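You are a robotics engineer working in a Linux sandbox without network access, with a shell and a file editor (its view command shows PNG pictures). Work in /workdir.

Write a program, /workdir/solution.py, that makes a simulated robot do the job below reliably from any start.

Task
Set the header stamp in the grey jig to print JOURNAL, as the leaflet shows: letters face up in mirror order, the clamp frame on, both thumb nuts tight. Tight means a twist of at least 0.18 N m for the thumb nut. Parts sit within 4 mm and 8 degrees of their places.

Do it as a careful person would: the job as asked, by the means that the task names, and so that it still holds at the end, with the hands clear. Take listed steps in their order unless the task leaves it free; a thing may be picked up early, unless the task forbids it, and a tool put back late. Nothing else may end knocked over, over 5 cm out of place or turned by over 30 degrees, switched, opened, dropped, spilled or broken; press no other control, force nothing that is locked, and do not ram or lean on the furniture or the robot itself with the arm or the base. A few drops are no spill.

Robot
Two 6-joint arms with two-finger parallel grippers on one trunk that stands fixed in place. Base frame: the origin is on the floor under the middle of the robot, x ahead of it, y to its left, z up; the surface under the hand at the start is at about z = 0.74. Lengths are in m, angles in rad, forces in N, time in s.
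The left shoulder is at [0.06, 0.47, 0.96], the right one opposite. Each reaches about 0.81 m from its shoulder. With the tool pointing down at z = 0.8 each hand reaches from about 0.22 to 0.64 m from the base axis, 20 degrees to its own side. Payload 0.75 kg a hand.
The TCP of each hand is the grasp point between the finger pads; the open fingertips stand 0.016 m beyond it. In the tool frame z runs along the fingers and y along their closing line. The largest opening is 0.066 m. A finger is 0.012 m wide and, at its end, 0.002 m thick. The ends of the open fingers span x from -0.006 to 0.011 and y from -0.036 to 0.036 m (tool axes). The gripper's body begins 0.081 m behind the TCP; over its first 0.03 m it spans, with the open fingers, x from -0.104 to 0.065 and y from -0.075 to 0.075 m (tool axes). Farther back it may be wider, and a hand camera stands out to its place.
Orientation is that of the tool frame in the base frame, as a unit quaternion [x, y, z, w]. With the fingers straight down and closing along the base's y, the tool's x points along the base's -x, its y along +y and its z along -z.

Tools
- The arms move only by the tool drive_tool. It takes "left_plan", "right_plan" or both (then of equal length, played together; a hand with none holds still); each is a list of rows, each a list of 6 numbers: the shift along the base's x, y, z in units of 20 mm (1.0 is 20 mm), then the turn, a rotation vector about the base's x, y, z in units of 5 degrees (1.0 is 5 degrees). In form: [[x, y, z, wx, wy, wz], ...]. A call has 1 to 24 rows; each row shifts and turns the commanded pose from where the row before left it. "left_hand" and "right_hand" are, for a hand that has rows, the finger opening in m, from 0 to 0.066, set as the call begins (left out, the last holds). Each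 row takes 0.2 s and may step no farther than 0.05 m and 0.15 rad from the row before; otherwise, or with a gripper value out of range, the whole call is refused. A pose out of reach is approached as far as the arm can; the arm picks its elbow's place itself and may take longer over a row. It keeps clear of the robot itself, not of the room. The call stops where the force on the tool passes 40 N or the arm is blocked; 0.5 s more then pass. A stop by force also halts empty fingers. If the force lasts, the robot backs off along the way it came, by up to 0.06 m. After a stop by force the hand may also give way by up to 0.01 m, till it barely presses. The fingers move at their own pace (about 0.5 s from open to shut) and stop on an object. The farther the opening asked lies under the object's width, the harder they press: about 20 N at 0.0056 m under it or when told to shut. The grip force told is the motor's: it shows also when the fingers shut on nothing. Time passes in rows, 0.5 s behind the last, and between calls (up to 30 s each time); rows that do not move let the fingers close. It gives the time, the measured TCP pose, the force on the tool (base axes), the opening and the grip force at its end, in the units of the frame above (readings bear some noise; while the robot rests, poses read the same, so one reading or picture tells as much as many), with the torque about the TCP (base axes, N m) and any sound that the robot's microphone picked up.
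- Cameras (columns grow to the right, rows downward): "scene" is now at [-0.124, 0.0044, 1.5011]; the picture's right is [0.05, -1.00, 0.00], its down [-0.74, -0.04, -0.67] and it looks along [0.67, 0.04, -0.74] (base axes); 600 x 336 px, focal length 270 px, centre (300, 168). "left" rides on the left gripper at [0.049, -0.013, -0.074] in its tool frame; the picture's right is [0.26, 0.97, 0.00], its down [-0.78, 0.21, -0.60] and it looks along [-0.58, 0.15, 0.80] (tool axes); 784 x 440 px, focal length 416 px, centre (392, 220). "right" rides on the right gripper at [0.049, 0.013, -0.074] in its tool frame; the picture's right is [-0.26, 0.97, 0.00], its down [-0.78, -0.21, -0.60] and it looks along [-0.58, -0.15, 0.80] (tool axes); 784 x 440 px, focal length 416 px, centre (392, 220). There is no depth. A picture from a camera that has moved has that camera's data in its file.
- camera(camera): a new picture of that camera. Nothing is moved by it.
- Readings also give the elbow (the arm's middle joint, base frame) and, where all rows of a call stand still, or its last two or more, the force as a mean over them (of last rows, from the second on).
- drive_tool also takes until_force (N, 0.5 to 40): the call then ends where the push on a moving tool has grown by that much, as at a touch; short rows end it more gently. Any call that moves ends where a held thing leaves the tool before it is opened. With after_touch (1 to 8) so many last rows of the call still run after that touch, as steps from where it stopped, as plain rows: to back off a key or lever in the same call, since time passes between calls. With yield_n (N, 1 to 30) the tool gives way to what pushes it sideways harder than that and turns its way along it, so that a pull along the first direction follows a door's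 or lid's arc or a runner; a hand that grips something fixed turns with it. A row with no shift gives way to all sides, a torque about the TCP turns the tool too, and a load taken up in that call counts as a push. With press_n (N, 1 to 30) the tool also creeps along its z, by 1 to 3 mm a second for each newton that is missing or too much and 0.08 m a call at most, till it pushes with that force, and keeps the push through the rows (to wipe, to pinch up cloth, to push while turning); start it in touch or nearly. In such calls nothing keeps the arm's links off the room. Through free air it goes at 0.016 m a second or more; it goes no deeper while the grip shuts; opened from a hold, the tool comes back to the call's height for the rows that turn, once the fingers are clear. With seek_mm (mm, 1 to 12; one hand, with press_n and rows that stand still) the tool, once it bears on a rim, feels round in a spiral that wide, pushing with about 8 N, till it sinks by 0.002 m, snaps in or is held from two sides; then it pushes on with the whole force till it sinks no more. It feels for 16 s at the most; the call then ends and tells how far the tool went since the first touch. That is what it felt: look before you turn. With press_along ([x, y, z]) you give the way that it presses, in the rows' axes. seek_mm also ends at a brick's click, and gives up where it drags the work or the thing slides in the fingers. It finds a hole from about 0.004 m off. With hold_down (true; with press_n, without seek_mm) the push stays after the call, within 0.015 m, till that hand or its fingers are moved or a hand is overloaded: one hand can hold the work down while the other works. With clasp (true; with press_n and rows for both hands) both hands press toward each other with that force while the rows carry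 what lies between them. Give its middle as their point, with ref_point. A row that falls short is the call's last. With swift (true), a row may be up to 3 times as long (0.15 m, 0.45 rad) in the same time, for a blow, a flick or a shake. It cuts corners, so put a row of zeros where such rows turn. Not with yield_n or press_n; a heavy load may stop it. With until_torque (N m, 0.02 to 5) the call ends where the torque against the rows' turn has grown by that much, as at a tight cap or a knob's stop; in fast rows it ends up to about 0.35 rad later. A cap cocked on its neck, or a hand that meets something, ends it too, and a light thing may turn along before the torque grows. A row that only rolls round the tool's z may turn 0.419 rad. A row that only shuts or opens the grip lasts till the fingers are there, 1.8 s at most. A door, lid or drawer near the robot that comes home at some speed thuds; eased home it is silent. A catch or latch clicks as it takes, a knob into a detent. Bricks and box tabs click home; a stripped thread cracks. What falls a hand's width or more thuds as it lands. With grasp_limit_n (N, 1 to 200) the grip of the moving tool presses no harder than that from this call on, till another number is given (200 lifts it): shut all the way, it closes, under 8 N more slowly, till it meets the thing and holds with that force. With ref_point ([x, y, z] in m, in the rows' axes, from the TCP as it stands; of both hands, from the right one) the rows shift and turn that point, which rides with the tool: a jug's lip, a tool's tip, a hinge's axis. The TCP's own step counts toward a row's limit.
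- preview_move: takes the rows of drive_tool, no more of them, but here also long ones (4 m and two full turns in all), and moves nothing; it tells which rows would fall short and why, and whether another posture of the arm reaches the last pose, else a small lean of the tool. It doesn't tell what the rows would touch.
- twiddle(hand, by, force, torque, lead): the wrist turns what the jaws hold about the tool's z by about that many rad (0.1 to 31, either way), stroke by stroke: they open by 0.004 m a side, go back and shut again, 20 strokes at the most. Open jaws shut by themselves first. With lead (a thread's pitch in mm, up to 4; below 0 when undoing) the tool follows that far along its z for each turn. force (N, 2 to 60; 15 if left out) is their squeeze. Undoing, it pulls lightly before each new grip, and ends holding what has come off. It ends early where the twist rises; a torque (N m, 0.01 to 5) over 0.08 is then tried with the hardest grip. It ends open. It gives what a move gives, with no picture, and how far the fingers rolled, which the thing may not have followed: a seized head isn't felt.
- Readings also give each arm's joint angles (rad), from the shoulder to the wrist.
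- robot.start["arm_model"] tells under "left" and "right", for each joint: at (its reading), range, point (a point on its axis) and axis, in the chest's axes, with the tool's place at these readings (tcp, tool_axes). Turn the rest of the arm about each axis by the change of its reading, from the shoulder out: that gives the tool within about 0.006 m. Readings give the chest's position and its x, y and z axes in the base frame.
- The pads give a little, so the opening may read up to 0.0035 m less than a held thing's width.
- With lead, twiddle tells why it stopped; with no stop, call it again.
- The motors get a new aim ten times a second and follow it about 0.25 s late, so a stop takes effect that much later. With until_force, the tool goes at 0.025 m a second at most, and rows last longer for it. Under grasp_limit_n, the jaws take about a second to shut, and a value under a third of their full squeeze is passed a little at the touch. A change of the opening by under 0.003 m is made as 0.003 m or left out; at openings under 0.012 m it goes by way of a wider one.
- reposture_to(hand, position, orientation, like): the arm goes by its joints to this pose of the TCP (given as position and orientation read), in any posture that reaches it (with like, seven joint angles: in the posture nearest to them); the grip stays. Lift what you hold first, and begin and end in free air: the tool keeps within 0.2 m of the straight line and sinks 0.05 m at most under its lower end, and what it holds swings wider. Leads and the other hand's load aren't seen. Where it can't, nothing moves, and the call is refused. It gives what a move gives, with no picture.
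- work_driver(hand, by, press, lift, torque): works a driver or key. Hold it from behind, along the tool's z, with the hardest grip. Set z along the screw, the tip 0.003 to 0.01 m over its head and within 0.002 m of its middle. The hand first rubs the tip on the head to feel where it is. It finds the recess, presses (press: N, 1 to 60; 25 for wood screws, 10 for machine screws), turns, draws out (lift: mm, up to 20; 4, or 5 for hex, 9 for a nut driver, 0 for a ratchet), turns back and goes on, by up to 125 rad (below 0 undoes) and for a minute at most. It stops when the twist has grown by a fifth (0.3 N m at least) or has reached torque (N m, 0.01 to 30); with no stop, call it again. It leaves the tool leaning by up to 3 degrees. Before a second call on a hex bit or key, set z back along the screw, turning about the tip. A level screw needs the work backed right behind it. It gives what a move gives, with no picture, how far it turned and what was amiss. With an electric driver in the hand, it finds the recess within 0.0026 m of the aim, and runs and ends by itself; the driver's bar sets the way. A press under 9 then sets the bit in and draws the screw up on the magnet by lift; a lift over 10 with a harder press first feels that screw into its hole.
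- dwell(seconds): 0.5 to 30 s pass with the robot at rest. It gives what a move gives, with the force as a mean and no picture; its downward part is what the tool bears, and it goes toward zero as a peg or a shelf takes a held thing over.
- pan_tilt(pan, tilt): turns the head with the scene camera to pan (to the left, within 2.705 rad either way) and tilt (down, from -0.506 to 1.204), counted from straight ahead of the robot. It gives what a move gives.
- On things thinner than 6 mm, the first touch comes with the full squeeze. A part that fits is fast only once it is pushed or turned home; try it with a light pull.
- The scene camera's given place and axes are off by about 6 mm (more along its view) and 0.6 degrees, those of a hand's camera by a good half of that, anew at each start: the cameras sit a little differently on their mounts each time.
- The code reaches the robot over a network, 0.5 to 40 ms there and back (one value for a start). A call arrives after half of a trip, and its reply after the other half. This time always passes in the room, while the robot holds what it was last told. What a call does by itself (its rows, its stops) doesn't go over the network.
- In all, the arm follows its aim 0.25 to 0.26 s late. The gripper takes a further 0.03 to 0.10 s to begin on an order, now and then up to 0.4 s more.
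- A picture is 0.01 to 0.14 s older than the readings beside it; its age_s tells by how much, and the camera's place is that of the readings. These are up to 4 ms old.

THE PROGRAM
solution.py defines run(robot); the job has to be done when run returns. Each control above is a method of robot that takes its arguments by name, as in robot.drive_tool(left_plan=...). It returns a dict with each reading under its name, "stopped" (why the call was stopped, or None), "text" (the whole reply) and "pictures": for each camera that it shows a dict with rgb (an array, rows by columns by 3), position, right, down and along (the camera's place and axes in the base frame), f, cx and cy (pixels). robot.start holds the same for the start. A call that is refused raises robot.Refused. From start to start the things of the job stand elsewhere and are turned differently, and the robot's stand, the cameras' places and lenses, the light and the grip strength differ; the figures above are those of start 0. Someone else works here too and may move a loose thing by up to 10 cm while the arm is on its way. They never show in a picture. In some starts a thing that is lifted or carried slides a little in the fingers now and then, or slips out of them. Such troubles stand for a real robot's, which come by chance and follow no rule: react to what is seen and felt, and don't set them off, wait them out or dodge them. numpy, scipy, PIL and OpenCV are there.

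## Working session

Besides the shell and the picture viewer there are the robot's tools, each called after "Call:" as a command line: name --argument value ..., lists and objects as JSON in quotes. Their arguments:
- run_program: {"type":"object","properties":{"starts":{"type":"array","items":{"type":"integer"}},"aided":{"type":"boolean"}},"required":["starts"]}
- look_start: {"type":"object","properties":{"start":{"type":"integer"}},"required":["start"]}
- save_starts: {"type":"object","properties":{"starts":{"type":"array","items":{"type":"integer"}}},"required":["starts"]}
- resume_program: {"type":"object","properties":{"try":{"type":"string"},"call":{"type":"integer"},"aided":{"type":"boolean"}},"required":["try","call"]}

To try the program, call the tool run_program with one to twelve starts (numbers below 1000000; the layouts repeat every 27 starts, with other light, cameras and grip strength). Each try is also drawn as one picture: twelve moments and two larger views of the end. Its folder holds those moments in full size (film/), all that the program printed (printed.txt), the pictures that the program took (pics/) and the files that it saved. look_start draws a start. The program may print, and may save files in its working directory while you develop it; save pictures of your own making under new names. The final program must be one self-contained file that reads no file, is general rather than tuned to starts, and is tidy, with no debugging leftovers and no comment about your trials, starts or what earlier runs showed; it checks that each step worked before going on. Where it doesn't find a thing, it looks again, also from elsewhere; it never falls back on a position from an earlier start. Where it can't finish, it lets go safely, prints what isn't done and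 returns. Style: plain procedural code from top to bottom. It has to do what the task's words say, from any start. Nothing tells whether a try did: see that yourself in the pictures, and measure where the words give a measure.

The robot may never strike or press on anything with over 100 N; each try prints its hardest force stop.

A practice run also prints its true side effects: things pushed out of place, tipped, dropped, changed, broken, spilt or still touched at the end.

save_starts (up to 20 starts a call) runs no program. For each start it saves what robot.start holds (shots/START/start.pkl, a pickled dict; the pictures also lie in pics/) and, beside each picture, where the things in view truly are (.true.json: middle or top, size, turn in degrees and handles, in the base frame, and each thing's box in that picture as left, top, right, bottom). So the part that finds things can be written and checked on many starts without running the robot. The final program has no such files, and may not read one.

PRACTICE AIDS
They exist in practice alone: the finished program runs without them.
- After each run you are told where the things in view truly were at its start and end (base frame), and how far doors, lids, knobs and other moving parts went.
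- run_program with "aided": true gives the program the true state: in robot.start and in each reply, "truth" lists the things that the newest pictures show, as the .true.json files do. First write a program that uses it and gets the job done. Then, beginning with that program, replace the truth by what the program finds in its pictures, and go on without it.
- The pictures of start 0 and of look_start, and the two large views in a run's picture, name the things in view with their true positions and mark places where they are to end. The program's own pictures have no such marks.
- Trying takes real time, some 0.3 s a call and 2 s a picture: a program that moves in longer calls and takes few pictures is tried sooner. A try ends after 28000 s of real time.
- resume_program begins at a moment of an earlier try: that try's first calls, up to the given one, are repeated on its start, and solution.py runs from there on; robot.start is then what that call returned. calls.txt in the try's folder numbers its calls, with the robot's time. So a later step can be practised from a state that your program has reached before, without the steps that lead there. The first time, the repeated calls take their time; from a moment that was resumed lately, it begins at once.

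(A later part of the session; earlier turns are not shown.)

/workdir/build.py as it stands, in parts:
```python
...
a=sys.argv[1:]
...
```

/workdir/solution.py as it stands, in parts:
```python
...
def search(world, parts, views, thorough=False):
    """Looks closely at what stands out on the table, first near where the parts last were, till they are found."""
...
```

```bash
cd /workdir && cat src/c_vision.py src/d_arms.py
```

```text
# ---------------------------------------------------------------- fitting shapes to pictures

def project(view, points):
    c = carry(inv(view.cam), points)
    return view.f * c[..., :2] / np.maximum(c[..., 2:], 1.0) + view.centre


def rays(view, pixels):
    pixels = np.asarray(pixels, float)
    return np.concatenate([(pixels - view.centre) / view.f, np.ones(pixels.shape[:-1] + (1,))], -1) @ view.cam[:3, :3].T


def on_level(view, pixels, z):
    d = rays(view, pixels)
    return view.cam[:3, 3] + d * ((z - view.cam[2, 3]) / np.minimum(d[..., 2], -1e-3))[..., None]


def sample(image, pixels):
    pixels = pixels.astype(np.float32)
    flat = pixels.reshape(len(pixels), -1, 2)
    out = cv2.remap(image, flat, None, cv2.INTER_LINEAR, borderMode=cv2.BORDER_REPLICATE)
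    return out.reshape(pixels.shape[:-1] + image.shape[2:])


def in_view(view, pixels):
    u, v = np.round(pixels).astype(int).reshape(-1, 2).T
    h, w = view.free.shape
    ok = (u >= 2) & (u < w - 2) & (v >= 2) & (v < h - 2)
    ok[ok] = view.free[v[ok], u[ok]]
    return ok.reshape(pixels.shape[:-1])


def cast(shape, T, eye, directions):
    """Where rays from the eye first meet a shape (inf where they miss), and its colour there."""
    o = carry(inv(T), eye)
    d = directions @ T[:3, :3]
    d = np.where(np.abs(d) < 1e-9, 1e-9, d)
    depth, colour = np.full(len(d), np.inf), np.zeros((len(d), 3))
    for low, high, radius, (top, side) in shape.solids:
        a, b = (low - o) / d, (high - o) / d
        near, far = np.minimum(a, b), np.maximum(a, b)
        if radius:
            e = o[:2] - (low + high)[:2] / 2
            aa, bb = (d[:, :2] ** 2).sum(1), d[:, :2] @ e
            square = bb ** 2 - aa * (e @ e - radius ** 2)
            root = np.sqrt(np.abs(square)) * np.sign(square)
            near[:, :2], far[:, :2] = ((-bb - root) / aa)[:, None], ((-bb + root) / aa)[:, None]
        enter = near.max(1)
        hit = (enter < far.min(1)) & (enter > 0) & (enter < depth)
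        depth[hit] = enter[hit]
        colour[hit] = np.where((near[hit, 2] >= enter[hit])[:, None], top, side)
    for z, ink, paint in shape.prints:
        reach = (z - o[2]) / d[:, 2]
        cell = np.round((o[:2] + d[:, :2] * np.clip(reach, -1e4, 1e4)[:, None]) * INK + len(ink) / 2).astype(int)
        hit = (reach > 0) & (reach < depth) & ((cell >= 0) & (cell < len(ink))).all(1)
        hit[hit] = ink[cell[hit, 1], cell[hit, 0]] > 0
        depth[hit], colour[hit] = reach[hit], paint
    return depth, colour


def seen_edges(view, shape, T, others=()):
    """The points on a shape's edges that the view can show, with their tangents, in the shape's axes."""
    eye = view.cam[:3, 3]
    shown = ((carry(inv(T), eye) - shape.points) * shape.facing).sum(1) >= 0
    points, tangents = [shape.points[shown]], [shape.tangents[shown]]
    for low, high, radius, _ in shape.solids:
        if radius:
            middle = (low + high) / 2
            e = (carry(inv(T), eye) - middle)[:2]
            for side in (-1, 1):
                a = np.arctan2(e[1], e[0]) + side * np.arccos(min(1.0, radius / (norm(e) + 1e-9)))
                z = np.arange(low[2] + 1, high[2] - 0.9, 1.5)
                points.append(np.outer(z, Z) + [middle[0] + radius * np.cos(a), middle[1] + radius * np.sin(a), 0])
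                tangents.append(np.tile(Z, (len(z), 1)))
    points, tangents = np.vstack(points), np.vstack(tangents)
    world = carry(T, points)
    ok = in_view(view, project(view, world)) & (carry(inv(view.cam), world)[:, 2] > 25)
    points, tangents, d = points[ok], tangents[ok], world[ok] - eye
    ok = np.ones(len(d), bool)
    for other, place in [(shape, T), *others]:
        ok &= cast(other, place, eye, d)[0] > 1 - 0.6 / norm(d)
    return points[ok], tangents[ok]


def edge_steps(view, T, points, tangents):
    """Pixels and normals of edge points, and how a step of the pose moves each along its normal."""
    world = carry(T, points)
    pixels = project(view, world)
    along = project(view, world + 0.2 * tangents @ T[:3, :3].T) - pixels
    along /= norm(along)[:, None] + 1e-9
    normals = np.c_[-along[:, 1], along[:, 0]]
    c = carry(inv(view.cam), world)
    slope = np.c_[normals, -(normals * c[:, :2]).sum(1) / c[:, 2]] * view.f / c[:, 2:] @ view.cam[:3, :3].T
    return pixels, normals, np.c_[slope, np.cross(world - T[:3, 3], slope)]


def nearest_edges(view, pixels, normals, reach):
    """For each point the offset to the likeliest picture edge along its normal, and that edge's weight."""
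    offsets = np.arange(-np.ceil(reach) - 1, np.ceil(reach) + 1.1, 0.5)
    line = pixels[:, None] + offsets[None, :, None] * normals[:, None]
    across = np.c_[-normals[:, 1], normals[:, 0]][:, None]
    profile = sum(sample(view.tone, line + k * across) for k in (-1.5, 0, 1.5)) / 3
    rise = norm(profile[:, 2:] - profile[:, :-2])
    offsets, inner = offsets[2:-2], rise[:, 1:-1]
    peak = (inner >= rise[:, :-2]) & (inner > rise[:, 2:]) & in_view(view, line[:, 2:-2])
    worth = peak * inner / (inner + 8 * view.grain) * np.exp(-0.5 * (offsets / (0.7 * reach)) ** 2)
    k, n = worth.argmax(1), np.arange(len(pixels))
    a, b, c = rise[n, k], rise[n, k + 1], rise[n, k + 2]
    found = offsets[k] + 0.25 * np.clip((a - c) / np.minimum(a - 2 * b + c, -1e-6), -1, 1)
    return found, np.where(worth[n, k] > 0, b ** 2 / (b ** 2 + (2.5 * view.grain) ** 2), 0)


def fit_edges(view, shape, T, guess, doubt, others=(), reaches=(5, 4, 3, 2.5, 2, 1.5, 1.5)):
    """Refines pose T so that the shape's edges lie on the picture's. guess and doubt are its prior."""
    prior = np.linalg.inv(doubt)
    fit = Bag(pose=T, score=0.0, count=0, known=np.zeros((6, 6)))
    for n, reach in enumerate(reaches):
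        if n % 3 == 0:
            points, tangents = seen_edges(view, shape, fit.pose, others)
            if len(points) < 12:
                return Bag(pose=T, score=0.0, count=0, known=np.zeros((6, 6)))
        pixels, normals, J = edge_steps(view, fit.pose, points, tangents)
        offset, strength = nearest_edges(view, pixels, normals, reach)
        step = np.zeros(6)
        for _ in range(4):
            rest = offset - J @ step
            w = strength / (1 + (rest / (0.4 * reach)) ** 2) ** 2 / (1 + reach ** 2 / 2)
            fit.known = J.T * w @ J
            step = np.linalg.solve(fit.known + prior, J.T @ (w * offset) - prior @ between(guess, fit.pose))
        fit.pose = moved(fit.pose, step)
        fit.score, fit.count = float(np.mean(strength * np.exp(-0.5 * (rest / 0.8) ** 2))), len(points)
    return fit


def painted(view, shape, T, others, ground):
    """Points spread over a shape's picture and a border round it, with the colours expected there."""
    outline = project(view, carry(T, shape.points))
    low, high = outline.min(0), outline.max(0)
    border = 0.12 * (high - low).min() + 3
    low, high = np.maximum(low - border, 0), np.minimum(high + border, view.free.shape[::-1])
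    if (high - low).min() < 6:
        return np.zeros((0, 3)), np.zeros((0, 3))
    pixels = low + np.random.default_rng(0).random((2500, 2)) * (high - low)
    pixels = pixels[in_view(view, pixels)]
    eye, d = view.cam[:3, 3], rays(view, pixels)
    depth, colour = cast(shape, T, eye, d)
    on = np.isfinite(depth)
    if on.sum() < 20:
        return np.zeros((0, 3)), np.zeros((0, 3))
    apart, nearest = cKDTree(pixels[on]).query(pixels)
    depth, colour[~on] = depth[on][nearest], ground if ground is not None else 0
    keep = on | ((apart < border) & (ground is not None))
    behind = np.full(len(d), np.inf)
    for other, place in others:
        reach, paint = cast(other, place, eye, d)
        keep &= ~on | (reach > depth)
        colour[~on & (reach < behind)] = paint[~on & (reach < behind)]
        behind = np.minimum(behind, reach)
    return carry(inv(T), eye + d * depth[:, None])[keep][:450], colour[keep][:450]


def channels(rgb):
    """Lightness, redness and yellowness on a logarithmic scale."""
    mix = np.array([[0.15, 1, 0.3], [0.25, -1, 0.7], [0.05, 0, -1]], np.float32)
    return np.log(np.asarray(rgb, np.float32) + 14) @ mix


def likeness(view, image, points, colours, poses):
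    """How well the picture shows these colours at these points, for each pose (1 at best)."""
    pixels = project(view, np.einsum("hij,nj->hni", poses[:, :3, :3], points) + poses[:, None, :3, 3])
    w = in_view(view, pixels)[..., None].astype(np.float32)
    seen, wanted, n = sample(image, pixels), channels(colours)[None], w.sum(1, keepdims=True) + 1e-3
    seen, wanted = w * (seen - (w * seen).sum(1, keepdims=True) / n), w * (wanted - (w * wanted).sum(1, keepdims=True) / n)
    size = np.sqrt((seen ** 2).sum((1, 2)) * (wanted ** 2).sum((1, 2))) + 1e-3
    return (seen * wanted).sum((1, 2)) / size * np.sqrt(w.mean((1, 2)))


def match_colours(view, shape, guess, doubt, others, ground):
    """Searches round the guess for the pose at which the shape's colours match the picture best."""
    rng = np.random.default_rng(1)
    prior, middle, width = np.linalg.inv(doubt), np.zeros(6), 1.5 * doubt
    for n, (count, blur) in enumerate(((900, 2), (350, 2), (250, 1), (200, 1), (200, 0), (200, 0))):
        if n % 2 == 0:
            points, colours = painted(view, shape, moved(guess, middle), others, ground)
            if len(points) < 40:
                return guess
        steps = middle + rng.standard_normal((count, 6)) @ np.linalg.cholesky(width).T
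        poses = np.tile(guess, (count, 1, 1))
        poses[:, :3, 3] += steps[:, :3]
        poses[:, :3, :3] = Rotation.from_rotvec(steps[:, 3:]).as_matrix() @ guess[:3, :3]
        worth = likeness(view, view.colours[blur], points, colours, poses) - 0.002 * (steps @ prior * steps).sum(1)
        best = steps[np.argsort(-worth)[:20]]
        weights = np.linspace(1, 0.2, 20) ** 2
        middle, width = np.average(best, 0, weights), 1.2 * np.cov(best.T, aweights=weights) + 0.03 * width
    return moved(guess, middle)


def locate(view, shape, guess, doubt, others=(), ground=WOOD, search=True):
    """The pose of a shape in a view, with how well its edges (score) and colours (alike) agree."""
    starts = [guess] + ([match_colours(view, shape, guess, doubt, others, ground)] if search else [])
    fits = [fit_edges(view, shape, T, guess, doubt, others) for T in starts]
    for fit in fits:
        points, colours = painted(view, shape, fit.pose, others, ground)
        fit.alike = float(likeness(view, view.colours[0], points, colours, fit.pose[None])[0]) if len(points) >= 40 else 0.0
    return max(fits, key=lambda fit: fit.score + fit.alike)


def finger_mask(view, tool, gap):
    """True where the fingers leave the view free."""
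    hidden = np.zeros(view.rgb.shape[:2], np.uint8)
    for side in (-1, 1):
        for part in FINGER_PARTS:
            corners = project(view, carry(tool, (part + [0, gap / 2, 0]) * [1, side, 1]))
            cv2.fillConvexPoly(hidden, cv2.convexHull(np.round(np.clip(corners, -4000, 4000)).astype(np.int32)), 1)
    return cv2.dilate(hidden, np.ones((7, 7), np.uint8)) == 0


def new_view(picture, cam):
    rgb = np.asarray(picture["rgb"], np.float32)
    view = Bag(rgb=rgb, cam=cam, f=picture["f"], centre=np.array([picture["cx"], picture["cy"]]) - 0.5)
    view.tone = cv2.GaussianBlur(np.sqrt(rgb + 8), (0, 0), 0.7)
    view.grain = max(0.035, float(np.median(norm(np.diff(view.tone[::3], axis=1)))))
    view.colours = [cv2.GaussianBlur(channels(rgb), (0, 0), blur) for blur in (1.0, 2.0, 4.0)]
    view.free = np.ones(rgb.shape[:2], bool)
    return view


# ---------------------------------------------------------------- moving the soft arms
# A joint rests behind its aim, by gravity and against the way it last turned. So every exact move ends alike,
# coming down from above, and what it misses by is taken off the next aim.

DOWN = turn(Y, 180)
SINKING = np.array([-0.004, -0.006, -0.003, 0, 0, 0])
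RISING = np.array([0.006, -0.034, -0.014, 0, 0, 0])
HALTED = np.array([0, -0.018, -0.007, 0, 0, 0])
WIDE, CLEAR, REACH = 66.0, TABLE + 80, 600.5
HAND_ENDS = np.array([[x, y, z] for x, half, z in ((-6, 35, 16), (6, 35, 16), (65, 30, -61), (65, 60, -81), (-104, 45, -81),
                                                   (-70, 75, -81), (40, 75, -81)) for y in (-half, half)], float)


def take_readings(world, reply):
    world.time = reply["t"]
    for arm in world.arms:
        turned = Rotation.from_quat(reply[arm.name + "_orientation"]).as_matrix()
        arm.q = joints(arm.shoulder, pose(1000 * np.array(reply[arm.name + "_position"]), turned))
        arm.straight = reply[arm.name + "_joint angles"][3] < BENT + 0.08
        arm.gap = 1000 * reply[arm.name + "_finger_gap"]
        arm.twist = -turned[:, 2] @ reply[arm.name + "_wrist_torque"]


def tool_of(arm):
    return true_tool(arm, arm.q)


def outward(arm, point):
    level = (point - arm.shoulder) * [1, 1, 0]
    return level / norm(level)


def holding(arm):
    return arm.gap > arm.width - 6


def reset_aim(arm):
    arm.aim, arm.miss = forward(arm.shoulder, arm.q + HALTED), np.zeros(6)


def bend_elbow(world, arm):
    """Brings back an elbow that has reached its straight position, from which rows don't lead back."""
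    q = arm.q + [0, -0.3, 0.45, 0, -0.15, 0]
    T = forward(arm.shoulder, q)
    take_readings(world, world.robot.reposture_to(hand=arm.name, position=(T[:3, 3] / 1000).tolist(), like=np.insert(q, 2, 0).tolist(),
                                                  orientation=Rotation.from_matrix(T[:3, :3]).as_quat().tolist()))


def within_reach(arm, aim):
    wrist = carry(aim, -HAND * Z) - arm.shoulder
    return moved(aim, min(0.0, REACH / norm(wrist) - 1) * wrist)


def rows_for(step):
    return max(norm(step[:3]) / 49, norm(step[3:]) / 0.147)


def drive(world, arm, steps, gap=None, pace=1.0, **options):
    """Moves the arm's aim by these steps. False where the robot stopped the move or fell short of it."""
    rows, aim = [], arm.aim
    for step in steps:
        count = int(rows_for(step) / pace) + 1
        rows += [(np.r_[step[:3] / 20, np.degrees(step[3:]) / 5] / count).tolist()] * count
        aim = moved(aim, step)
    fingers = {} if gap is None else {arm.name + "_hand": min(gap, WIDE) / 1000}
    for first in range(0, len(rows), 24):
        reply = world.robot.drive_tool(**{arm.name + "_plan": rows[first:first + 24]}, **(fingers if first == 0 else {}), **options)
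        take_readings(world, reply)
        if reply["stopped"] or "out of reach" in reply["text"] or arm.straight:
            if arm.straight:
                bend_elbow(world, arm)
            reset_aim(arm)
            return False
    arm.aim = aim
    return True


def roll(world, arm, angle, **options):
    """Rolls the hand about the line of its fingers, in long rows where the robot takes them."""
    step = np.r_[0, 0, 0, angle * arm.aim[:3, 2]]
    try:
        return drive(world, arm, [step], pace=2.8, **options)
    except world.robot.Refused:
        return drive(world, arm, [step], **options)


def follow(world, arm, path, gap=None):
    """Aims the arm at these joint angles in turn."""
    aims = [arm.aim] + [within_reach(arm, moved(forward(arm.shoulder, q), -arm.miss)) for q in path]
    return drive(world, arm, [between(a, b) for a, b in zip(aims, aims[1:])], gap)


def set_fingers(world, arm, gap):
    """A stop by force also halts the fingers, so they are told once more after one."""
    if not drive(world, arm, [np.zeros(6)], gap):
        drive(world, arm, [np.zeros(6)], gap)


def lowest(arm, tool):
    ends = HAND_ENDS if arm.load is None else np.vstack([HAND_ENDS, carry(arm.grip, arm.load.shape.points)])
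    return carry(tool, ends)[:, 2].min()


def aloft(arm, tool):
    return moved(tool, max(0.0, CLEAR - lowest(arm, tool)) * Z)


def drawn_back(tool):
    """Where the hand may turn without coming near what stands at the back of the table."""
    return moved(tool, min(0.0, 570 - tool[0, 3]) * X)


def lift_path(arm, height):
    rises = [rise for rise in (2, 12, 32) if rise < height - 2] + [height]
    return [read_joints(arm, moved(tool_of(arm), rise * Z)) + RISING for rise in rises]


def last_stretch(arm, tool):
    """Aims that bring the tool down to a pose with shoulder and elbow both sinking, however far the arm is stretched."""
    wrist = carry(tool, -HAND * Z)
    lifted = read_joints(arm, tool) - [0, 11 / norm(wrist - arm.shoulder), 0.01, 0, 0, 0]
    rise = carry(true_tool(arm, lifted), -HAND * Z) - wrist
    leads = ((1, RISING), (0.8, RISING * [1, 0.5, 1, 0, 0, 0]), (0.5, SINKING), (0.2, SINKING), (0, SINKING))
    return [read_joints(arm, moved(tool, share * rise)) + lead for share, lead in leads]


def learn_miss(arm, tool, gain):
    """Allows in further aims for what the hand has missed this pose by."""
    arm.miss = arm.miss + gain * between(forward(arm.shoulder, read_joints(arm, tool)), forward(arm.shoulder, arm.q))


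def way_to(arm, tool):
    """Aims that lead up, over all that stands on the table, and from above to a true pose of the tool."""
    now, above = tool_of(arm), aloft(arm, moved(tool, 14 * Z))
    path = lift_path(arm, aloft(arm, now)[2, 3] - now[2, 3])
    if norm(between(now, tool)[3:]) > 0.3 or norm((tool - now)[:2, 3]) > 60:
        a, b = read_joints(arm, drawn_back(aloft(arm, now))), read_joints(arm, drawn_back(above))
        fine = [read_joints(arm, aloft(arm, drawn_back(true_tool(arm, q)))) + RISING for q in np.linspace(a, b, 150)]
        for q, onward in zip(fine, fine[1:]):
            if rows_for(between(forward(arm.shoulder, path[-1]), forward(arm.shoulder, onward))) > 0.98:
                path.append(q)
    if above[2, 3] > tool[2, 3] + 16:
        path.append(read_joints(arm, above) + RISING)
    return path + last_stretch(arm, tool)


def travel(world, arm, tool, gap=None):
    """Goes to a pose, with a second try after a stop. A hand that has lost its load stays where that happened."""
    arrived = follow(world, arm, way_to(arm, tool), gap)
    if not arrived and (arm.load is None or holding(arm)):
        arrived = follow(world, arm, way_to(arm, tool), gap)
    if arrived:
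        learn_miss(arm, tool, 0.9)
        arm.aim, arm.miss = moved(arm.aim, 0.15 * arm.miss), 0.85 * arm.miss
    return arrived


def park(world, arm):
    place = pose((300, 0.85 * arm.shoulder[1], 980), DOWN)
    if norm(between(tool_of(arm), place)[:3]) > 45:
        travel(world, arm, place)


def height_play(arm, tool):
    """How many times more than usual the hand's height scatters, where the arm is nearly stretched."""
    return float(np.clip(0.65 / (read_joints(arm, tool)[2] - BENT), 1, 2))


def line_up(world, arm, grip, goal, tolerance, length=0.0, gap=None):
    """Comes down, anew if need be, till the pose `grip` (in the tool's axes) meets its goal; length weighs the yaw."""
    tool, first_miss, heights = goal @ inv(grip), arm.miss, []
    play = height_play(arm, tool)
    for attempt in range(6):
        rise = lift_path(arm, 2) if tool_of(arm)[2, 3] < tool[2, 3] + 8 else []
        if not follow(world, arm, rise + last_stretch(arm, tool), gap if attempt == 0 else None):
            return False
        miss = between(goal, tool_of(arm) @ grip)
        heights.append(miss[2] / play)
        if sum(height > 6 for height in heights) > 1 or len(heights) > 3 and min(heights[-4:]) > 2:
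            arm.miss = first_miss
            return False
        learn_miss(arm, tool, 0.85 if norm(miss[:3]) > 5 * play else 0.6)
        if norm(miss[:2]) + length * abs(miss[5]) < tolerance * (1 + 0.15 * attempt) and abs(miss[2]) < 2.5 * play:
            return True
    return False


def sink(world, arm, grip, goal):
    """Goes on down to the goal. Gives the height over it at which the pose `grip` stays."""
    now = tool_of(arm) @ grip
    count = int(max(0.0, now[2, 3] - goal[2, 3]) / 4.5) + 1
    heights = np.linspace(now[2, 3] - goal[2, 3], 0, count + 1)[1:]
    follow(world, arm, [read_joints(arm, moved(goal, height * Z) @ inv(grip)) + SINKING for height in heights])
    return (tool_of(arm) @ grip)[2, 3] - goal[2, 3]


def swing(world, arm, tool, shifts):
    """Swings the fingers round a pose by the wrist alone, which sticks far less than the arm."""
    wrist, aims = carry(tool, -HAND * Z), []
    for x, y, yaw in shifts:
        R = Rotation.from_rotvec(np.cross(tool[:3, 2], (x, y, 0)) / HAND + np.radians(yaw) * tool[:3, 2]).as_matrix() @ tool[:3, :3]
        aims.append(read_joints(arm, pose(wrist + HAND * R[:, 2], R)) + SINKING)
    follow(world, arm, aims)


def work_down(world, arm, goal, enough, wiggles=((2, -2 * Z), (3.5, -3.5 * Z))):
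    """Sinks the held part till it is within `enough` of the goal's height. Held up, it is wiggled: how far, and round where."""
    for reach, shift in ((0, None), *wiggles):
        if reach:
            turns = np.linspace(0, 4 * np.pi, 15)
            circles = np.c_[reach * np.cos(turns), reach * np.sin(turns), 0.35 * reach * np.sin(1.5 * turns)]
            swing(world, arm, moved(goal, shift) @ inv(arm.grip), [*circles, np.zeros(3)])
        else:
            sink(world, arm, arm.grip, goal)
        if not holding(arm):
            break
        if (tool_of(arm) @ arm.grip)[2, 3] - goal[2, 3] < enough:
            return True
    return False
```

```bash
cd /workdir && cat src/f_find.py
```

```text
# ---------------------------------------------------------------- looking and finding

GROUND = np.stack(np.meshgrid(*[CORNER[k] + COARSE * (np.arange(CELLS[k] // COARSE) + 0.5) for k in (0, 1)], [TABLE],
                              indexing="ij"), -1)[:, :, 0]
LYING = [(X, angle, 15) for angle in (0, 48, 70, 90, 110, 180)] + [(Y, angle, 15) for angle in (48, 75, 100)]
BACK = 660.0  # behind this line may stand the leaflet
SLIDES = np.arange(-9, 9.1, 1.5)
ON_FRAME = np.array([(x, y, 4) for x in (-15, 0, 15) for y in range(-100, 101, 10) if x or abs(y) > 60], float)
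BESIDE_FRAME = np.array([(x, y, 4) for x in (-28, 0, 28) for y in range(-114, 115, 19) if x or not 50 < abs(y) < 110], float)
REST = Bag(solids=[box(28, 125, (-14, -10), BEECH)] + [box(28, (s * 66, s * 78), (-10, 0), BEECH) for s in SIDES], prints=())


def camera_pose(picture):
    axes = np.array([picture["right"], picture["down"], picture["along"]], float).T
    return pose(1000 * np.array(picture["position"]), Rotation.from_matrix(axes).as_matrix())


def grid_poses(xs, ys, z, yaws):
    spots = np.array([(x, y, z) for x in xs for y in ys], float)
    poses = np.repeat([pose(R=turn(Z, yaw)) for yaw in yaws], len(spots), 0)
    poses[:, :3, 3] = np.tile(spots, (len(yaws), 1))
    return poses


def scan(view, shape, poses, count, away=()):
    """The few poses, well apart, at which a shape's colours match a distant view best."""
    middle = pose(poses[:, :3, 3].mean(0))
    points, colours = (a[:220] for a in painted(view, shape, middle, (), WOOD))
    worth = np.concatenate([likeness(view, view.colours[0], points, colours, poses[k:k + 2000]) for k in range(0, len(poses), 2000)])
    found = []
    for T in away:
        worth[(np.abs(carry(inv(T), poses[:, :3, 3])[:, :2]) < (48, 200)).all(1)] = -1
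    for _ in range(count):
        found.append(poses[worth.argmax()])
        worth[norm(poses[:, :3, 3] - found[-1][:3, 3]) < 45] = -1
    return found


def overview(world):
    for arm in world.arms:
        park(world, arm)
    world.robot.pan_tilt(pan=0.0, tilt=0.9)
    picture = world.robot.camera(camera="scene")["pictures"]["scene"]
    return new_view(picture, camera_pose(picture))


def fit_stamp(view, guess, doubt, others, search):
    fit = locate(view, STAMP, guess, doubt, others, search=search)
    return fit_edges(view, STAMP, fit.pose, fit.pose, doubt + spread(1, 0.5), others, (2, 1.5, 1.5))


def sight_stamp(world, arm, view):
    """Where the view shows enough of the stamp, learns from it where the arm truly stands."""
    others = standing(world)[1:] + ([] if arm.load is None else [(arm.load.shape, tool_of(arm) @ arm.grip)])
    if len(seen_edges(view, STAMP, world.stamp.pose, others)[0]) < 110:
        return False
    J = stamp_steps(world, arm, arm.q)
    doubt = J @ world.doubt @ J.T + spread(0.6, 0.25)
    fit = fit_stamp(view, world.stamp.pose, doubt, others, np.trace(doubt[:3, :3]) > 6)
    if fit.score < 0.78:
        wider = fit_stamp(view, world.stamp.pose, doubt + spread(3, 1), others, True)
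        fit = wider if wider.score > max(0.68, fit.score + 0.05) else fit
    if fit.score < 0.55:
        return False
    known = np.linalg.inv(np.linalg.inv(2 * fit.known + 1e-4 * np.eye(6)) + spread(0.2, 0.08))
    world.sights.append(Bag(arm=arm, q=arm.q, pose=inv(view.cam) @ fit.pose, known=known, misfit=0))
    calibrate(world)
    return True


def look(world, arm):
    view = new_view(world.robot.camera(camera=arm.name)["pictures"][arm.name], true_camera(arm, arm.q))
    view.free = finger_mask(view, tool_of(arm), arm.gap)
    view.sighted = sight_stamp(world, arm, view)
    view.cam = true_camera(arm, arm.q)
    view.free = finger_mask(view, tool_of(arm), arm.gap)
    return view


def make_way(world, arm):
    for other in world.arms:
        if other is not arm:
            park(world, other)


def look_at(world, arm, point, distance, yaw, lean=0):
    """Looks at a point between the open fingers, with the hand turned about as wished and within easy reach."""
    wish = turn(Z, -SHOULDER_SIDE[arm.name] * yaw) @ turn(Y, lean) @ DOWN
    steps = np.radians([(a, b, c) for a in range(-40, 41, 8) for b in range(-40, 41, 8) for c in range(-90, 91, 15)])
    tools = np.tile(np.eye(4), (len(steps), 1, 1))
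    tools[:, :3, :3] = Rotation.from_rotvec(steps * [1, 1, 0]).as_matrix() @ Rotation.from_rotvec(steps * Z).as_matrix() @ wish
    eye = arm.mount[:3, 3]
    tools[:, :3, 3] = point - tools[:, :3, :3] @ (eye + distance * (12 * Z - eye) / norm(12 * Z - eye))
    low = (tools[:, 2, :3] @ HAND_ENDS.T).min(1) + tools[:, 2, 3]
    tools[:, 2, 3] += np.maximum(0, CLEAR - low)
    costs = (strain(arm, tools) + (steps ** 2) @ [6, 6, 1.5] + np.maximum(0, CLEAR - low) / 15
             + np.maximum(0, np.abs(tools[:, 0, 3] - 420) - 160) / 5)
    if not np.isfinite(costs.min()):
        return None
    make_way(world, arm)
    travel(world, arm, tools[costs.argmin()], WIDE)
    return look(world, arm)


def nearer_arm(world, point):
    return min(world.arms, key=lambda arm: norm(point - arm.shoulder))


def find_stamp(world):
    """Finds the stamp in the head's view, and lets each hand learn its errors by looking at it from several sides."""
    scene = overview(world)
    for guess in scan(scene, STAMP, grid_poses(range(360, 620, 5), range(-280, 280, 7), TABLE, (-8, 0, 8)), 3):
        world.stamp, world.sights = Bag(first=guess, pose=guess), []
        for arm in world.arms:
            arm.errors = np.zeros(15)
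        calibrate(world)
        if all(learn_arm(world, arm) for arm in world.arms):
            return True
    return False


def learn_arm(world, arm):
    side, seen = SHOULDER_SIDE[arm.name], 0
    for n, (y, distance, yaw, lean) in enumerate(((0, 310, 45, 0), (20, 280, 0, 0), (20, 220, 90, 0), (70, 170, -90, 20), (30, 170, 90, -10),
                                                  (60, 180, 0, -10), (0, 250, 70, 10), (40, 220, -40, 10), (40, 200, 120, 0))):
        if seen >= 6 or n - seen > 3:
            break
        view = look_at(world, arm, carry(world.stamp.pose, (0, side * y, FLOOR)), distance, yaw, lean)
        seen += view is not None and view.sighted
    return seen >= 4


def evidence(fit):
    return (fit.score - 0.55) * fit.count


def refind(world, view, part, doubt, search=False):
    """Measures a part anew near its known pose. False where the view doesn't show it there."""
    guesses = [part.pose] + [part.pose @ pose(13 * Z, DOWN)] * int(part.shape is NUT and part.pose[2, 3] < TABLE + 20)
    if part.shape is FRAME and not search:
        guesses = [part.pose @ pose(slide * Y) for slide in SLIDES]
    for wide in ([True] if search else [False, True]):
        fit = max((locate(view, part.shape, T, doubt * (4 if wide and not search else 1), standing(world, part),
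                          None if part.name in WORD else WOOD, wide) for T in guesses), key=evidence)
        by_edges = fit.score > 0.65 and (part.fallen or part.shape is NUT)  # a nut's glint spoils its colours
        if fit.count >= 30 and (by_edges or not part.fallen and fit.score > 0.5 and fit.alike > 0.5):
            part.pose = fit.pose
            part.fallen = part.fallen or lean_of(fit.pose) > 60
            return True
    return False


def blobs(view, mask, z, areas):
    """The middles, at height z, of the patches of a mask whose areas (mm²) lie within bounds."""
    count, _, stats, middles = cv2.connectedComponentsWithStats((mask & view.free).astype(np.uint8))
    places = on_level(view, middles[1:], z)
    depth = carry(inv(view.cam), places)[:, 2]
    area = stats[1:, cv2.CC_STAT_AREA] * (depth / view.f) ** 2
    return places[(area > areas[0]) & (area < areas[1]) & (depth < 480) & (places[:, 0] < 770) & (np.abs(places[:, 1]) < 560)]


def face_colours(letter):
    """Points on a letter's face and round it, with their colours."""
    points = np.array([(x, y, 33) for x in np.arange(-11, 11.1, 1.1) for y in np.arange(-11, 11.1, 1.1)])
    ink = cv2.blur(LETTERS[letter].prints[0][1].astype(np.float32), (5, 5))
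    red = sample(ink, (points[:, None, :2] + 10) * INK)
    plate = (np.abs(points[:, :2]) < (9.75, WIDTH[letter] / 2 - 0.2)).all(1)[:, None]
    return points, np.where(plate, red * RED + (1 - red) * WHITE[0], (120, 125, 120))


def read_letter(view, place):
    """The likeliest letters, with their poses, for a red patch."""
    guesses, near = [], np.arange(-3, 3.1, 1.5)
    poses = grid_poses(place[0] + near, place[1] + near, place[2] - 33, range(-180, 180, 12))
    for letter in WORD:
        worth = likeness(view, view.colours[0], *face_colours(letter), poses) + 0.02 * poses[:, 0, 0]
        for _ in range(2 if letter == "O" else 1):
            best = worth.argmax()
            guesses.append((worth[best], letter, poses[best]))
            worth[np.abs(poses[:, :2, 0] @ poses[best, :2, 0]) > 0.6] = -1
    return sorted(guesses, key=lambda guess: -guess[0])[:2]


def explained(view, place, parts, z):
    """Whether the patch at a place belongs to one of these parts, whose middles lie z over their undersides."""
    return any(norm(on_level(view, project(view, carry(p.pose, z * Z)), place[2]) - place) < 9 for p in parts if p.pose is not None)


def notice_letters(world, view, red):
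    loose = np.diag(np.r_[2.5, 2.5, 2.5, 0.01, 0.01, 0.1] ** 2)
    for place in blobs(view, red, TABLE + 35, (30, 240)):
        if explained(view, place, [world.parts[letter] for letter in WORD if not world.parts[letter].fallen], 33):
            continue
        fits = [(locate(view, LETTERS[letter], T, loose, standing(world, world.parts[letter]), None, False), letter)
                for worth, letter, T in read_letter(view, place) if worth > 0.5]
        fits = [(fit, letter) for fit, letter in fits if fit.count >= 50 and fit.alike > 0.6 and fit.score + fit.alike > 1.36]
        if fits:
            fit, letter = max(fits, key=lambda entry: entry[0].score + 2 * entry[0].alike)
            part = world.parts[letter]
            if not part.done:
                before = part.pose if part.pose is not None else part.last
                backwards = letter in "NO" and before is not None and fit.pose[:2, 0] @ before[:2, 0] < 0
                part.pose, part.shape, part.fallen = fit.pose @ pose(R=turn(Z, 180 * backwards)), LETTERS[letter], False


def notice_nuts(world, view, yellow):
    nuts, loose = [part for part in world.parts.values() if part.shape is NUT], np.diag(np.r_[3, 3, 1, 0.01, 0.01, 0.01] ** 2)
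    for place in blobs(view, yellow, TABLE + 10, (200, 900)):
        missing = [nut for nut in nuts if nut.pose is None]
        if not missing or explained(view, place, nuts, 10) or (np.abs(carry(inv(world.stamp.pose), place)[:2]) < (40, 125)).all():
            continue
        fits = [locate(view, NUT, T, loose, standing(world)) for T in (pose(place - 10 * Z), pose(place + 3 * Z, DOWN))]
        fit = max(fits, key=evidence)
        if any(nut.pose is not None and norm((nut.pose - fit.pose)[:2, 3]) < 20 for nut in nuts):
            continue
        if fit.count >= 70 and fit.score > (0.5 if missing[0].last is None else 0.6) and fit.alike > (0.4 if fit.score > 0.72 else 0.6):
            missing[0].pose, missing[0].fallen = fit.pose, lean_of(fit.pose) > 10


def edge_maps(view):
    """For eight directions, how clearly the picture shows an edge across that direction near each pixel."""
    gx, gy = (cv2.Sobel(view.tone, -1, *order, scale=0.125) for order in ((1, 0), (0, 1)))
    slopes = [norm(gx * np.cos(a) + gy * np.sin(a)) for a in np.arange(8) * np.pi / 8]
    clear = [np.maximum(0, slopes[k] - 2 * slopes[k - 4]) * view.free for k in range(8)]
    return np.array([cv2.dilate((c / (c + 1.5 * view.grain)).astype(np.float32), np.ones((5, 5), np.uint8)) for c in clear])


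def slid_onto_edges(view, edges, shape, T, stride):
    """A pose slid across the picture to where the shape's edges are met best, and how well they are met."""
    whole = Bag(**{**vars(view), "free": np.ones_like(view.free)})
    pixels, normals, _ = edge_steps(view, T, *(a[::2] for a in seen_edges(whole, shape, T)))
    if len(pixels) < 20:
        return 0.0, T
    shifts = np.round(np.mgrid[-0.5:0.5:17j, -0.5:0.5:17j].reshape(2, -1).T * stride)
    u, v = np.clip(np.round(pixels + shifts[:, None]).astype(int), 0, np.array(view.free.shape[::-1]) - 1).T
    worth = edges[np.round(np.arctan2(normals[:, 1], normals[:, 0]) * 8 / np.pi).astype(int)[:, None] % 8, v, u].mean(0)
    return worth.max(), moved(T, view.cam[:3, :2] @ shifts[worth.argmax()] * carry(inv(view.cam), T[:3, 3])[2] / view.f)


def amid_table(view, place):
    """Whether the view shows mostly bare table round a place. The leaflet's pictures of the parts have none round them."""
    pixels = project(view, np.c_[place[:2] + 30 * ROUND, np.full(len(ROUND), TABLE)])
    return np.mean(in_view(view, pixels) & (norm((sample(view.colours[0], pixels) - view.wood)[:, 1:]) < 0.15)) > 0.55


def fallen_guesses(world, view, shape, mark, ways, colour, heights):
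    """Poses, best first, that put a shape's marked point near an unexplained patch of its colour and its edges on edges."""
    turns = [turn(Z, yaw) @ turn(axis, angle) for axis, angle, step in ways for yaw in range(0, 360 if angle % 180 else 180, step)]
    eye, edges, pixels = view.cam[:3, 3], edge_maps(view), np.argwhere(colour & view.free)[:, ::-1]
    for other, T in standing(world)[1:]:
        if other is not FRAME:
            pixels = pixels[~np.isfinite(cast(grown(other), T, eye, rays(view, pixels))[0])]
    stride, patches = 18 * view.f / (eye[2] - TABLE), []
    while len(pixels) >= 10:
        near = norm(pixels - pixels[norm(pixels - view.centre).argmin()]) < 1.2 * stride
        pixel, pixels, guesses = pixels[near].mean(0), pixels[~near], []
        for level in (2, 18, 34, 48) if near.sum() >= 10 else ():
            below = on_level(view, pixel, TABLE + level + 12)
            if norm(below - eye) < 370 and (level < heights[tuple(cells(below))] + 6 if below[0] < BACK else level < 6 and amid_table(view, below)):
                for R in turns:
                    place = on_level(view, pixel, TABLE + level + ((mark - shape.points) @ R[2]).max())
                    guesses.append(slid_onto_edges(view, edges, shape, pose(place - R @ mark, R), stride))
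        patches += sorted(guesses, key=lambda guess: -guess[0])[:10]
    return [T for _, T in sorted(patches, key=lambda guess: -guess[0])[:60]]


def share_in_colour(view, shape, T, others):
    """How much of a shape's picture has about the hue that it should have; none where a letter's wood would be too dark."""
    points, colours = painted(view, shape, T, others, None)
    if len(points) < 40:
        return 0.0
    seen = sample(view.colours[0], project(view, carry(T, points))) - view.wood
    right = norm((seen - channels(colours) + channels(WOOD))[:, 1:]) < 0.3
    return float(right.mean()) if shape is NUT or np.mean(right & (seen[:, 0] > -0.09)) > 0.2 else 0.0


def inside(points, things):
    return any(((low < local) & (local < high)).all(1).any()
               for shape, T in things for local in [carry(inv(T), points)] for low, high, _, _ in shape.solids)


def notice_fallen(world, view, part, colour):
    """Looks for a part that may lie in any way and on anything."""
    if part.shape is NUT:
        shape, mark, ways = NUT, 7 * Z, [(X, 0, 360), (X, 180, 360), (X, 90, 20), (X, 24, 60), (X, 48, 40), (X, 152, 60)]
    else:
        shape, mark, ways = BLANKS[part.name], 32 * Z, LYING
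    others, heights, fits = standing(world), height_maps(world, part)[3], []
    for T in fallen_guesses(world, view, shape, mark, ways, colour, heights):
        along = np.r_[T[:3, 3] - view.cam[:3, 3], 0, 0, 0]
        doubt = spread(3, 9) + 36 * np.outer(along, along) / (along @ along)
        fit = fit_edges(view, shape, T, T, doubt, others, (5, 5, 4, 3, 3, 2.5, 2, 1.5, 1.5))
        points = carry(fit.pose, shape.points)
        middle, foot = points.mean(0), points[:, 2].min() - TABLE
        if (fit.count < 60 or fit.score < 0.68 + 0.05 * sum(norm(place - middle) < 20 for place in world.mirages)
                or not -6 < foot < heights[tuple(cells(middle))] + 10 or inside((points + middle) / 2, others[shape is NUT:])):
            continue
        edge_on = shape is NUT and abs(fit.pose[:3, 2] @ along[:3]) < 0.12 * norm(along)
        least = 0.4 if shape is NUT else 0.7 if lean_of(fit.pose) > 45 else 0.48
        if (not edge_on or amid_table(view, middle)) and share_in_colour(view, shape, fit.pose, others) > least:
            fits.append(fit)
    if fits:
        part.pose, part.shape, part.unread = max(fits, key=evidence).pose, shape, part.name in ("N", "O")
        part.fallen = shape is not NUT or lean_of(part.pose) > 9
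        if not part.fallen:
            part.pose = pose(part.pose[:3, 3])


def letter_signs(view, redder, yellower, thorough):
    """Red, or a thin white line with some red beside it, which is all that a lying letter may show of its face.

    One that stands on its face shows only wooden corners."""
    white = cv2.morphologyEx(cv2.GaussianBlur(np.log(view.rgb[..., 2] + 14), (0, 0), 0.7), cv2.MORPH_TOPHAT, np.ones((7, 7), np.uint8))
    signs = (redder > 0.25) | (white > 0.14) & (cv2.dilate(redder, np.ones((11, 11), np.uint8)) > 0.08)
    if thorough:
        edges = edge_maps(view)
        signs |= (np.minimum(edges[:4], edges[4:]).max(0) > 0.25) & (np.abs(redder) < 0.2) & (np.abs(yellower) < 0.2)
    return signs


def table_colour(world, view):
    pixels = np.argwhere(view.free & (view.colours[0][..., 2] > 0.15))[::23, ::-1]
    pixels = pixels[~np.isfinite(cast(STAMP, world.stamp.pose, view.cam[:3, 3], rays(view, pixels))[0])]
    return np.median(view.colours[0][pixels[:, 1], pixels[:, 0]], 0) if len(pixels) > 800 else channels(WOOD)


def notice(world, view, thorough=False):
    """Takes note of letters and nuts that the view shows at new places."""
    view.wood = table_colour(world, view)
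    _, redder, yellower = np.moveaxis(view.colours[0] - view.wood, -1, 0)
    notice_letters(world, view, redder > 0.38)
    notice_nuts(world, view, yellower > 0.28)
    for part in world.parts.values():
        if part.pose is None and part.last is not None and part.shape is not FRAME:
            notice_fallen(world, view, part, yellower > 0.28 if part.shape is NUT else letter_signs(view, redder, yellower, thorough))


def chart(world, view, reach):
    """Marks the bare table that a view shows within reach of its camera. Gives where it shows the table at all."""
    pixels = project(view, GROUND)
    shown = in_view(view, pixels) & (norm(GROUND - view.cam[:3, 3]) < reach)
    rgb = sample(cv2.blur(view.rgb, (3, 3)), pixels)
    world.bare |= shown & (rgb[..., 0] > 1.22 * rgb[..., 2] + 4)
    return shown


def survey(world):
    """The head's view, set right by the stamp, and how much the table's places stand out in it."""
    scene = overview(world)
    fit = locate(scene, STAMP, world.stamp.pose, spread(8, 0.05), standing(world)[1:])
    scene.cam = moved(scene.cam, between(fit.pose, world.stamp.pose)[:3])
    chart(world, scene, 1200)
    plain = channels(cv2.medianBlur(scene.rgb.astype(np.uint8), 13))
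    contrast = np.clip(norm(cv2.GaussianBlur(channels(scene.rgb) - plain, (0, 0), 0.8)) * 12 - 1, 0, 1)
    return scene, sample(cv2.dilate(contrast, np.ones((3, 3), np.uint8)), project(scene, GROUND + 10 * Z))


def search(world, parts, views, thorough=False):
    """Looks closely at what stands out on the table, first near where the parts last were, till they are found."""
    scene, weight = survey(world)
    for shape, T in standing(world) + world.rests:
        weight[(np.abs(carry(inv(T), GROUND)[..., :2]) < np.abs(shape.solids[0][1][:2]).clip(15) + 15).all(-1)] *= 0.1
    weight = (weight + 0.01) * ((np.abs(GROUND[..., 0] - 470) < 240) & (np.abs(GROUND[..., 1] - world.stamp.pose[1, 3]) < 400))
    for part in parts:
        if part.pose is None and part.last is not None:
            weight *= 0.2 + np.exp(-(norm(GROUND - part.last[:3, 3]) / 120) ** 2)
    side = 0
    for n in range(views):
        if all(part.pose is not None for part in parts):
            break
        blurred = cv2.GaussianBlur(weight, (0, 0), 30 / COARSE) * np.where(side * GROUND[..., 1] > 0, 4, 1)
        point = GROUND.reshape(-1, 3)[blurred.argmax()]
        arm = nearer_arm(world, point)
        view, side = look_at(world, arm, point, 260, next(world.yaws), 12), SHOULDER_SIDE[arm.name]
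        weight[norm(GROUND - point) < 45] *= 0.4
        if view is not None:
            notice(world, view, thorough or n >= 8)
            weight[cv2.erode(chart(world, view, 400).astype(np.uint8), np.ones((11, 11), np.uint8)) > 0] *= 0.05
    return all(part.pose is not None for part in parts)


def find_frame(world):
    """Finds a frame that lies level, where the head's view suggests it."""
    frame, level = world.parts["frame"], np.diag(np.r_[12, 12, 7, 0.02, 0.02, 0.08] ** 2)
    poses = grid_poses(range(260, 700, 7), world.stamp.pose[1, 3] + np.arange(-260, 261, 10), TABLE + 8, range(-90, 90, 7))
    for guess in scan(survey(world)[0], FRAME, poses, 3, [world.stamp.pose]):
        for yaw in (20, 60):
            view = look_at(world, nearer_arm(world, guess[:3, 3]), guess[:3, 3], 270, yaw, 5)
            frame.pose, frame.fallen = guess, False
            if view is not None and refind(world, view, frame, level, True):
                if not world.rests and frame.pose[2, 3] > TABLE + 8:
                    world.rests.append((REST, frame.pose))
                return True
            frame.pose = None
    return False


def frame_signs(world, view):
    """1 where a view has the frame's colour, -1 where it has another, 0 where the grey jig or a finger hides the answer."""
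    lighter, redder, yellower = np.moveaxis(view.colours[0] - table_colour(world, view), -1, 0)
    dark, jig = (np.hypot(redder + 0.18, yellower + 0.36) < 0.18) & (lighter < 0.02), np.zeros(view.free.shape, np.uint8)
    colour = cast(STAMP, world.stamp.pose, view.cam[:3, 3], rays(view, np.argwhere(view.free)[:, ::-1]))[1]
    jig[view.free] = colour[:, 2] > colour[:, 0]
    unknown = dark & (cv2.dilate(jig, np.ones((5, 5), np.uint8)) > 0) | ~view.free
    return np.pad(np.where(unknown, 0, 2.0 * dark - 1)[1:-1, 1:-1], 1).astype(np.float32)


def frame_by_signs(world, views):
    """The pose at which the frame best covers its colour in all these views, searched from coarse to fine."""
    rng, y = np.random.default_rng(len(world.sights)), world.stamp.pose[1, 3]
    low, high = np.array([[270, y - 300, TABLE, -1.6, -0.6, -3], [680, y + 300, TABLE + 70, 1.6, 0.6, 3]])
    tries = rng.uniform(low, high, (30000, 6)) * [1, 1, 1, 0.4, 0.6, 1]
    for size in np.geomspace(10, 0.7, 14):
        turns = Rotation.from_euler("yxz", tries[:, 3:]).as_matrix()
        on, beside = (points @ turns.transpose(0, 2, 1) + tries[:, None, :3] for points in (ON_FRAME, BESIDE_FRAME))
        foot = on[..., 2].min(1) - TABLE
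        on_stamp = (np.abs(carry(inv(world.stamp.pose), on)[..., :2]) < (25, 110)).all(-1).any(-1)
        worth = -np.abs(foot - 4) / 400 - np.maximum(0, -foot) / 20 - ~on_stamp * np.maximum(0, foot - 18) / 30
        for view in views:
            signs = cv2.GaussianBlur(view.signs, (0, 0), 0.3 + 0.6 * size * view.f / (view.cam[2, 3] - TABLE))
            worth += sample(signs, project(view, on)).mean(1) - 0.5 * np.maximum(0, sample(signs, project(view, beside))).mean(1)
        found, best = pose(tries[worth.argmax(), :3], turns[worth.argmax()]), tries[np.argsort(-worth)[:int(20 + 30 * size)]]
        tries = np.clip(rng.choice(best, 5000) + size * rng.standard_normal((5000, 6)) * [1, 1, 1, 0.04, 0.012, 0.012], low, high)
    return found


def find_fallen_frame(world):
    """Finds a frame that may lie in any way and on anything. Its edges have to fit in two views."""
    frame, views, others = world.parts["frame"], [survey(world)[0]], standing(world)
    views[0].signs = frame_signs(world, views[0])
    guess = frame_by_signs(world, views)
    for yaw in (20, 80, -20, 110, 50):
        view = look_at(world, nearer_arm(world, guess[:3, 3]), guess[:3, 3], 290, yaw, 5)
        if view is None:
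            continue
        view.signs, views = frame_signs(world, view), views + [view]
        guess = frame_by_signs(world, views)
        starts = [guess @ pose((0, slide, 4), turn(Y, angle)) @ pose(-4 * Z) for angle in range(-90, 90, 10) for slide in (-4, 0, 4)]
        fit = max((fit_edges(view, FRAME, T, T, spread(4, 5), others, (6, 5, 5, 4, 3, 2.5, 2, 1.5, 1.5)) for T in starts), key=evidence)
        checks = [fit_edges(earlier, FRAME, fit.pose, fit.pose, spread(1.5, 0.7), others) for earlier in views[1:-1]]
        if evidence(fit) > 20 and any(evidence(check) > 12 for check in checks):
            frame.pose, frame.fallen = fit.pose if fit.pose[2, 2] > 0 else fit.pose @ pose(8 * Z, DOWN), False
            return True
    return False


def read_label(world, part):
    """N and O look the same either way round. The label on the block's side tells which way they stand."""
    arm, seen = nearer_arm(world, part.pose[:3, 3]), (yaw_of(part.pose) + 90) % 180 - 90
    for aside, lean in ((0, -12), (25, -24), (-25, -24)):
        view = look_at(world, arm, carry(part.pose, 20 * Z), 150, aside - SHOULDER_SIDE[arm.name] * seen, lean)
        if view is None or not refind(world, view, part, RESTING):
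            continue
        ahead = carry(inv(part.pose), view.cam[:3, 3])[0]
        points = [[(10 * np.sign(ahead), y, z) for y in np.arange(-5, 5.1, 0.5)] for z in np.arange(13, 25, 0.5)]
        pixels = project(view, carry(part.pose, points))
        if abs(ahead) > 40 and in_view(view, pixels).all():
            light = sample(view.rgb, pixels)[..., 0] + 10
            labelled = np.percentile(light / cv2.morphologyEx(light, cv2.MORPH_CLOSE, np.ones((7, 7), np.uint8)), 6) < 0.85
            part.pose = part.pose @ pose(R=turn(Z, 180 * (labelled == (ahead > 0))))
            return
```

```bash
cd /workdir && cat build.py && python3 build.py && head -20 solution.py && wc solution.py && python3 - <<'E'
import ast,re,collections
src=open('solution.py').read()
t=ast.parse(src)
names=collections.Counter(n.id for n in ast.walk(t) if isinstance(n,ast.Name) and isinstance(n.ctx,ast.Load))
defs=[n.name for n in t.body if isinstance(n,ast.FunctionDef)]
print('dups',[k for k,v in collections.Counter(defs).items() if v>1])
print('unused funcs',[d for d in defs if not names[d]])
g=[x.id for n in t.body if isinstance(n,ast.Assign) for tg in n.targets for x in ast.walk(tg) if isinstance(x,ast.Name)]
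print('unused globals',[d for d in g if not names[d]])
for f in [n for n in ast.walk(t) if isinstance(n,ast.FunctionDef)]:
    loads={n.id for n in ast.walk(f) if isinstance(n,ast.Name) and isinstance(n.ctx,ast.Load)}
    stores={n.id for n in ast.walk(f) if isinstance(n,ast.Name) and isinstance(n.ctx,ast.Store)}|{a.arg for a in f.args.args}
    u=[s for s in stores-loads if s!='_']
    if u: print(f.name,u)
L=src.splitlines()
print(collections.Counter(min(len(l)//10*10,200) for l in L if len(l)>=120))
print([l for l in L if re.search(r'truth|open\(|pickle|imwrite|print\(',l)])
E
```

```text
import sys,glob,base64,re
s=''.join(open(f).read() for f in sorted(glob.glob('src/*.py')))
a=sys.argv[1:]
if a:
    s+=open('dev/hooks.py').read()
    if len(a)>1:
        s+=f"\nSTATE={base64.b64encode(open(a[1],'rb').read())!r}\nCALL={re.findall(r'[0-9]+',a[1])[-1]}\n"+open(a[2]).read()
compile(s,'solution.py','exec');open('solution.py','w').write(s);print(len(s.split('\n')),'lines')
1802 lines
from itertools import cycle
from types import SimpleNamespace as Bag

import cv2
import numpy as np
from scipy.spatial import cKDTree
from scipy.spatial.transform import Rotation

TABLE = 740.0
X, Y, Z = np.eye(3)


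# ---------------------------------------------------------------- poses (4 x 4, in mm)

def pose(p=(0, 0, 0), R=None):
    T = np.eye(4)
    T[:3, 3] = p
    if R is not None:
        T[:3, :3] = R
    return T
 1801 12475 91162 solution.py
dups []
unused funcs ['run']
unused globals []
blobs ['count']
search ['scene']
measure_grip ['world']
Counter({120: 62, 130: 23, 140: 4})
['        print("The robot refused a move:", refusal)', '    print("Not done: " + ", ".join(left) if left else "JOURNAL is set, the frame is on and both nuts are tight.")']
```

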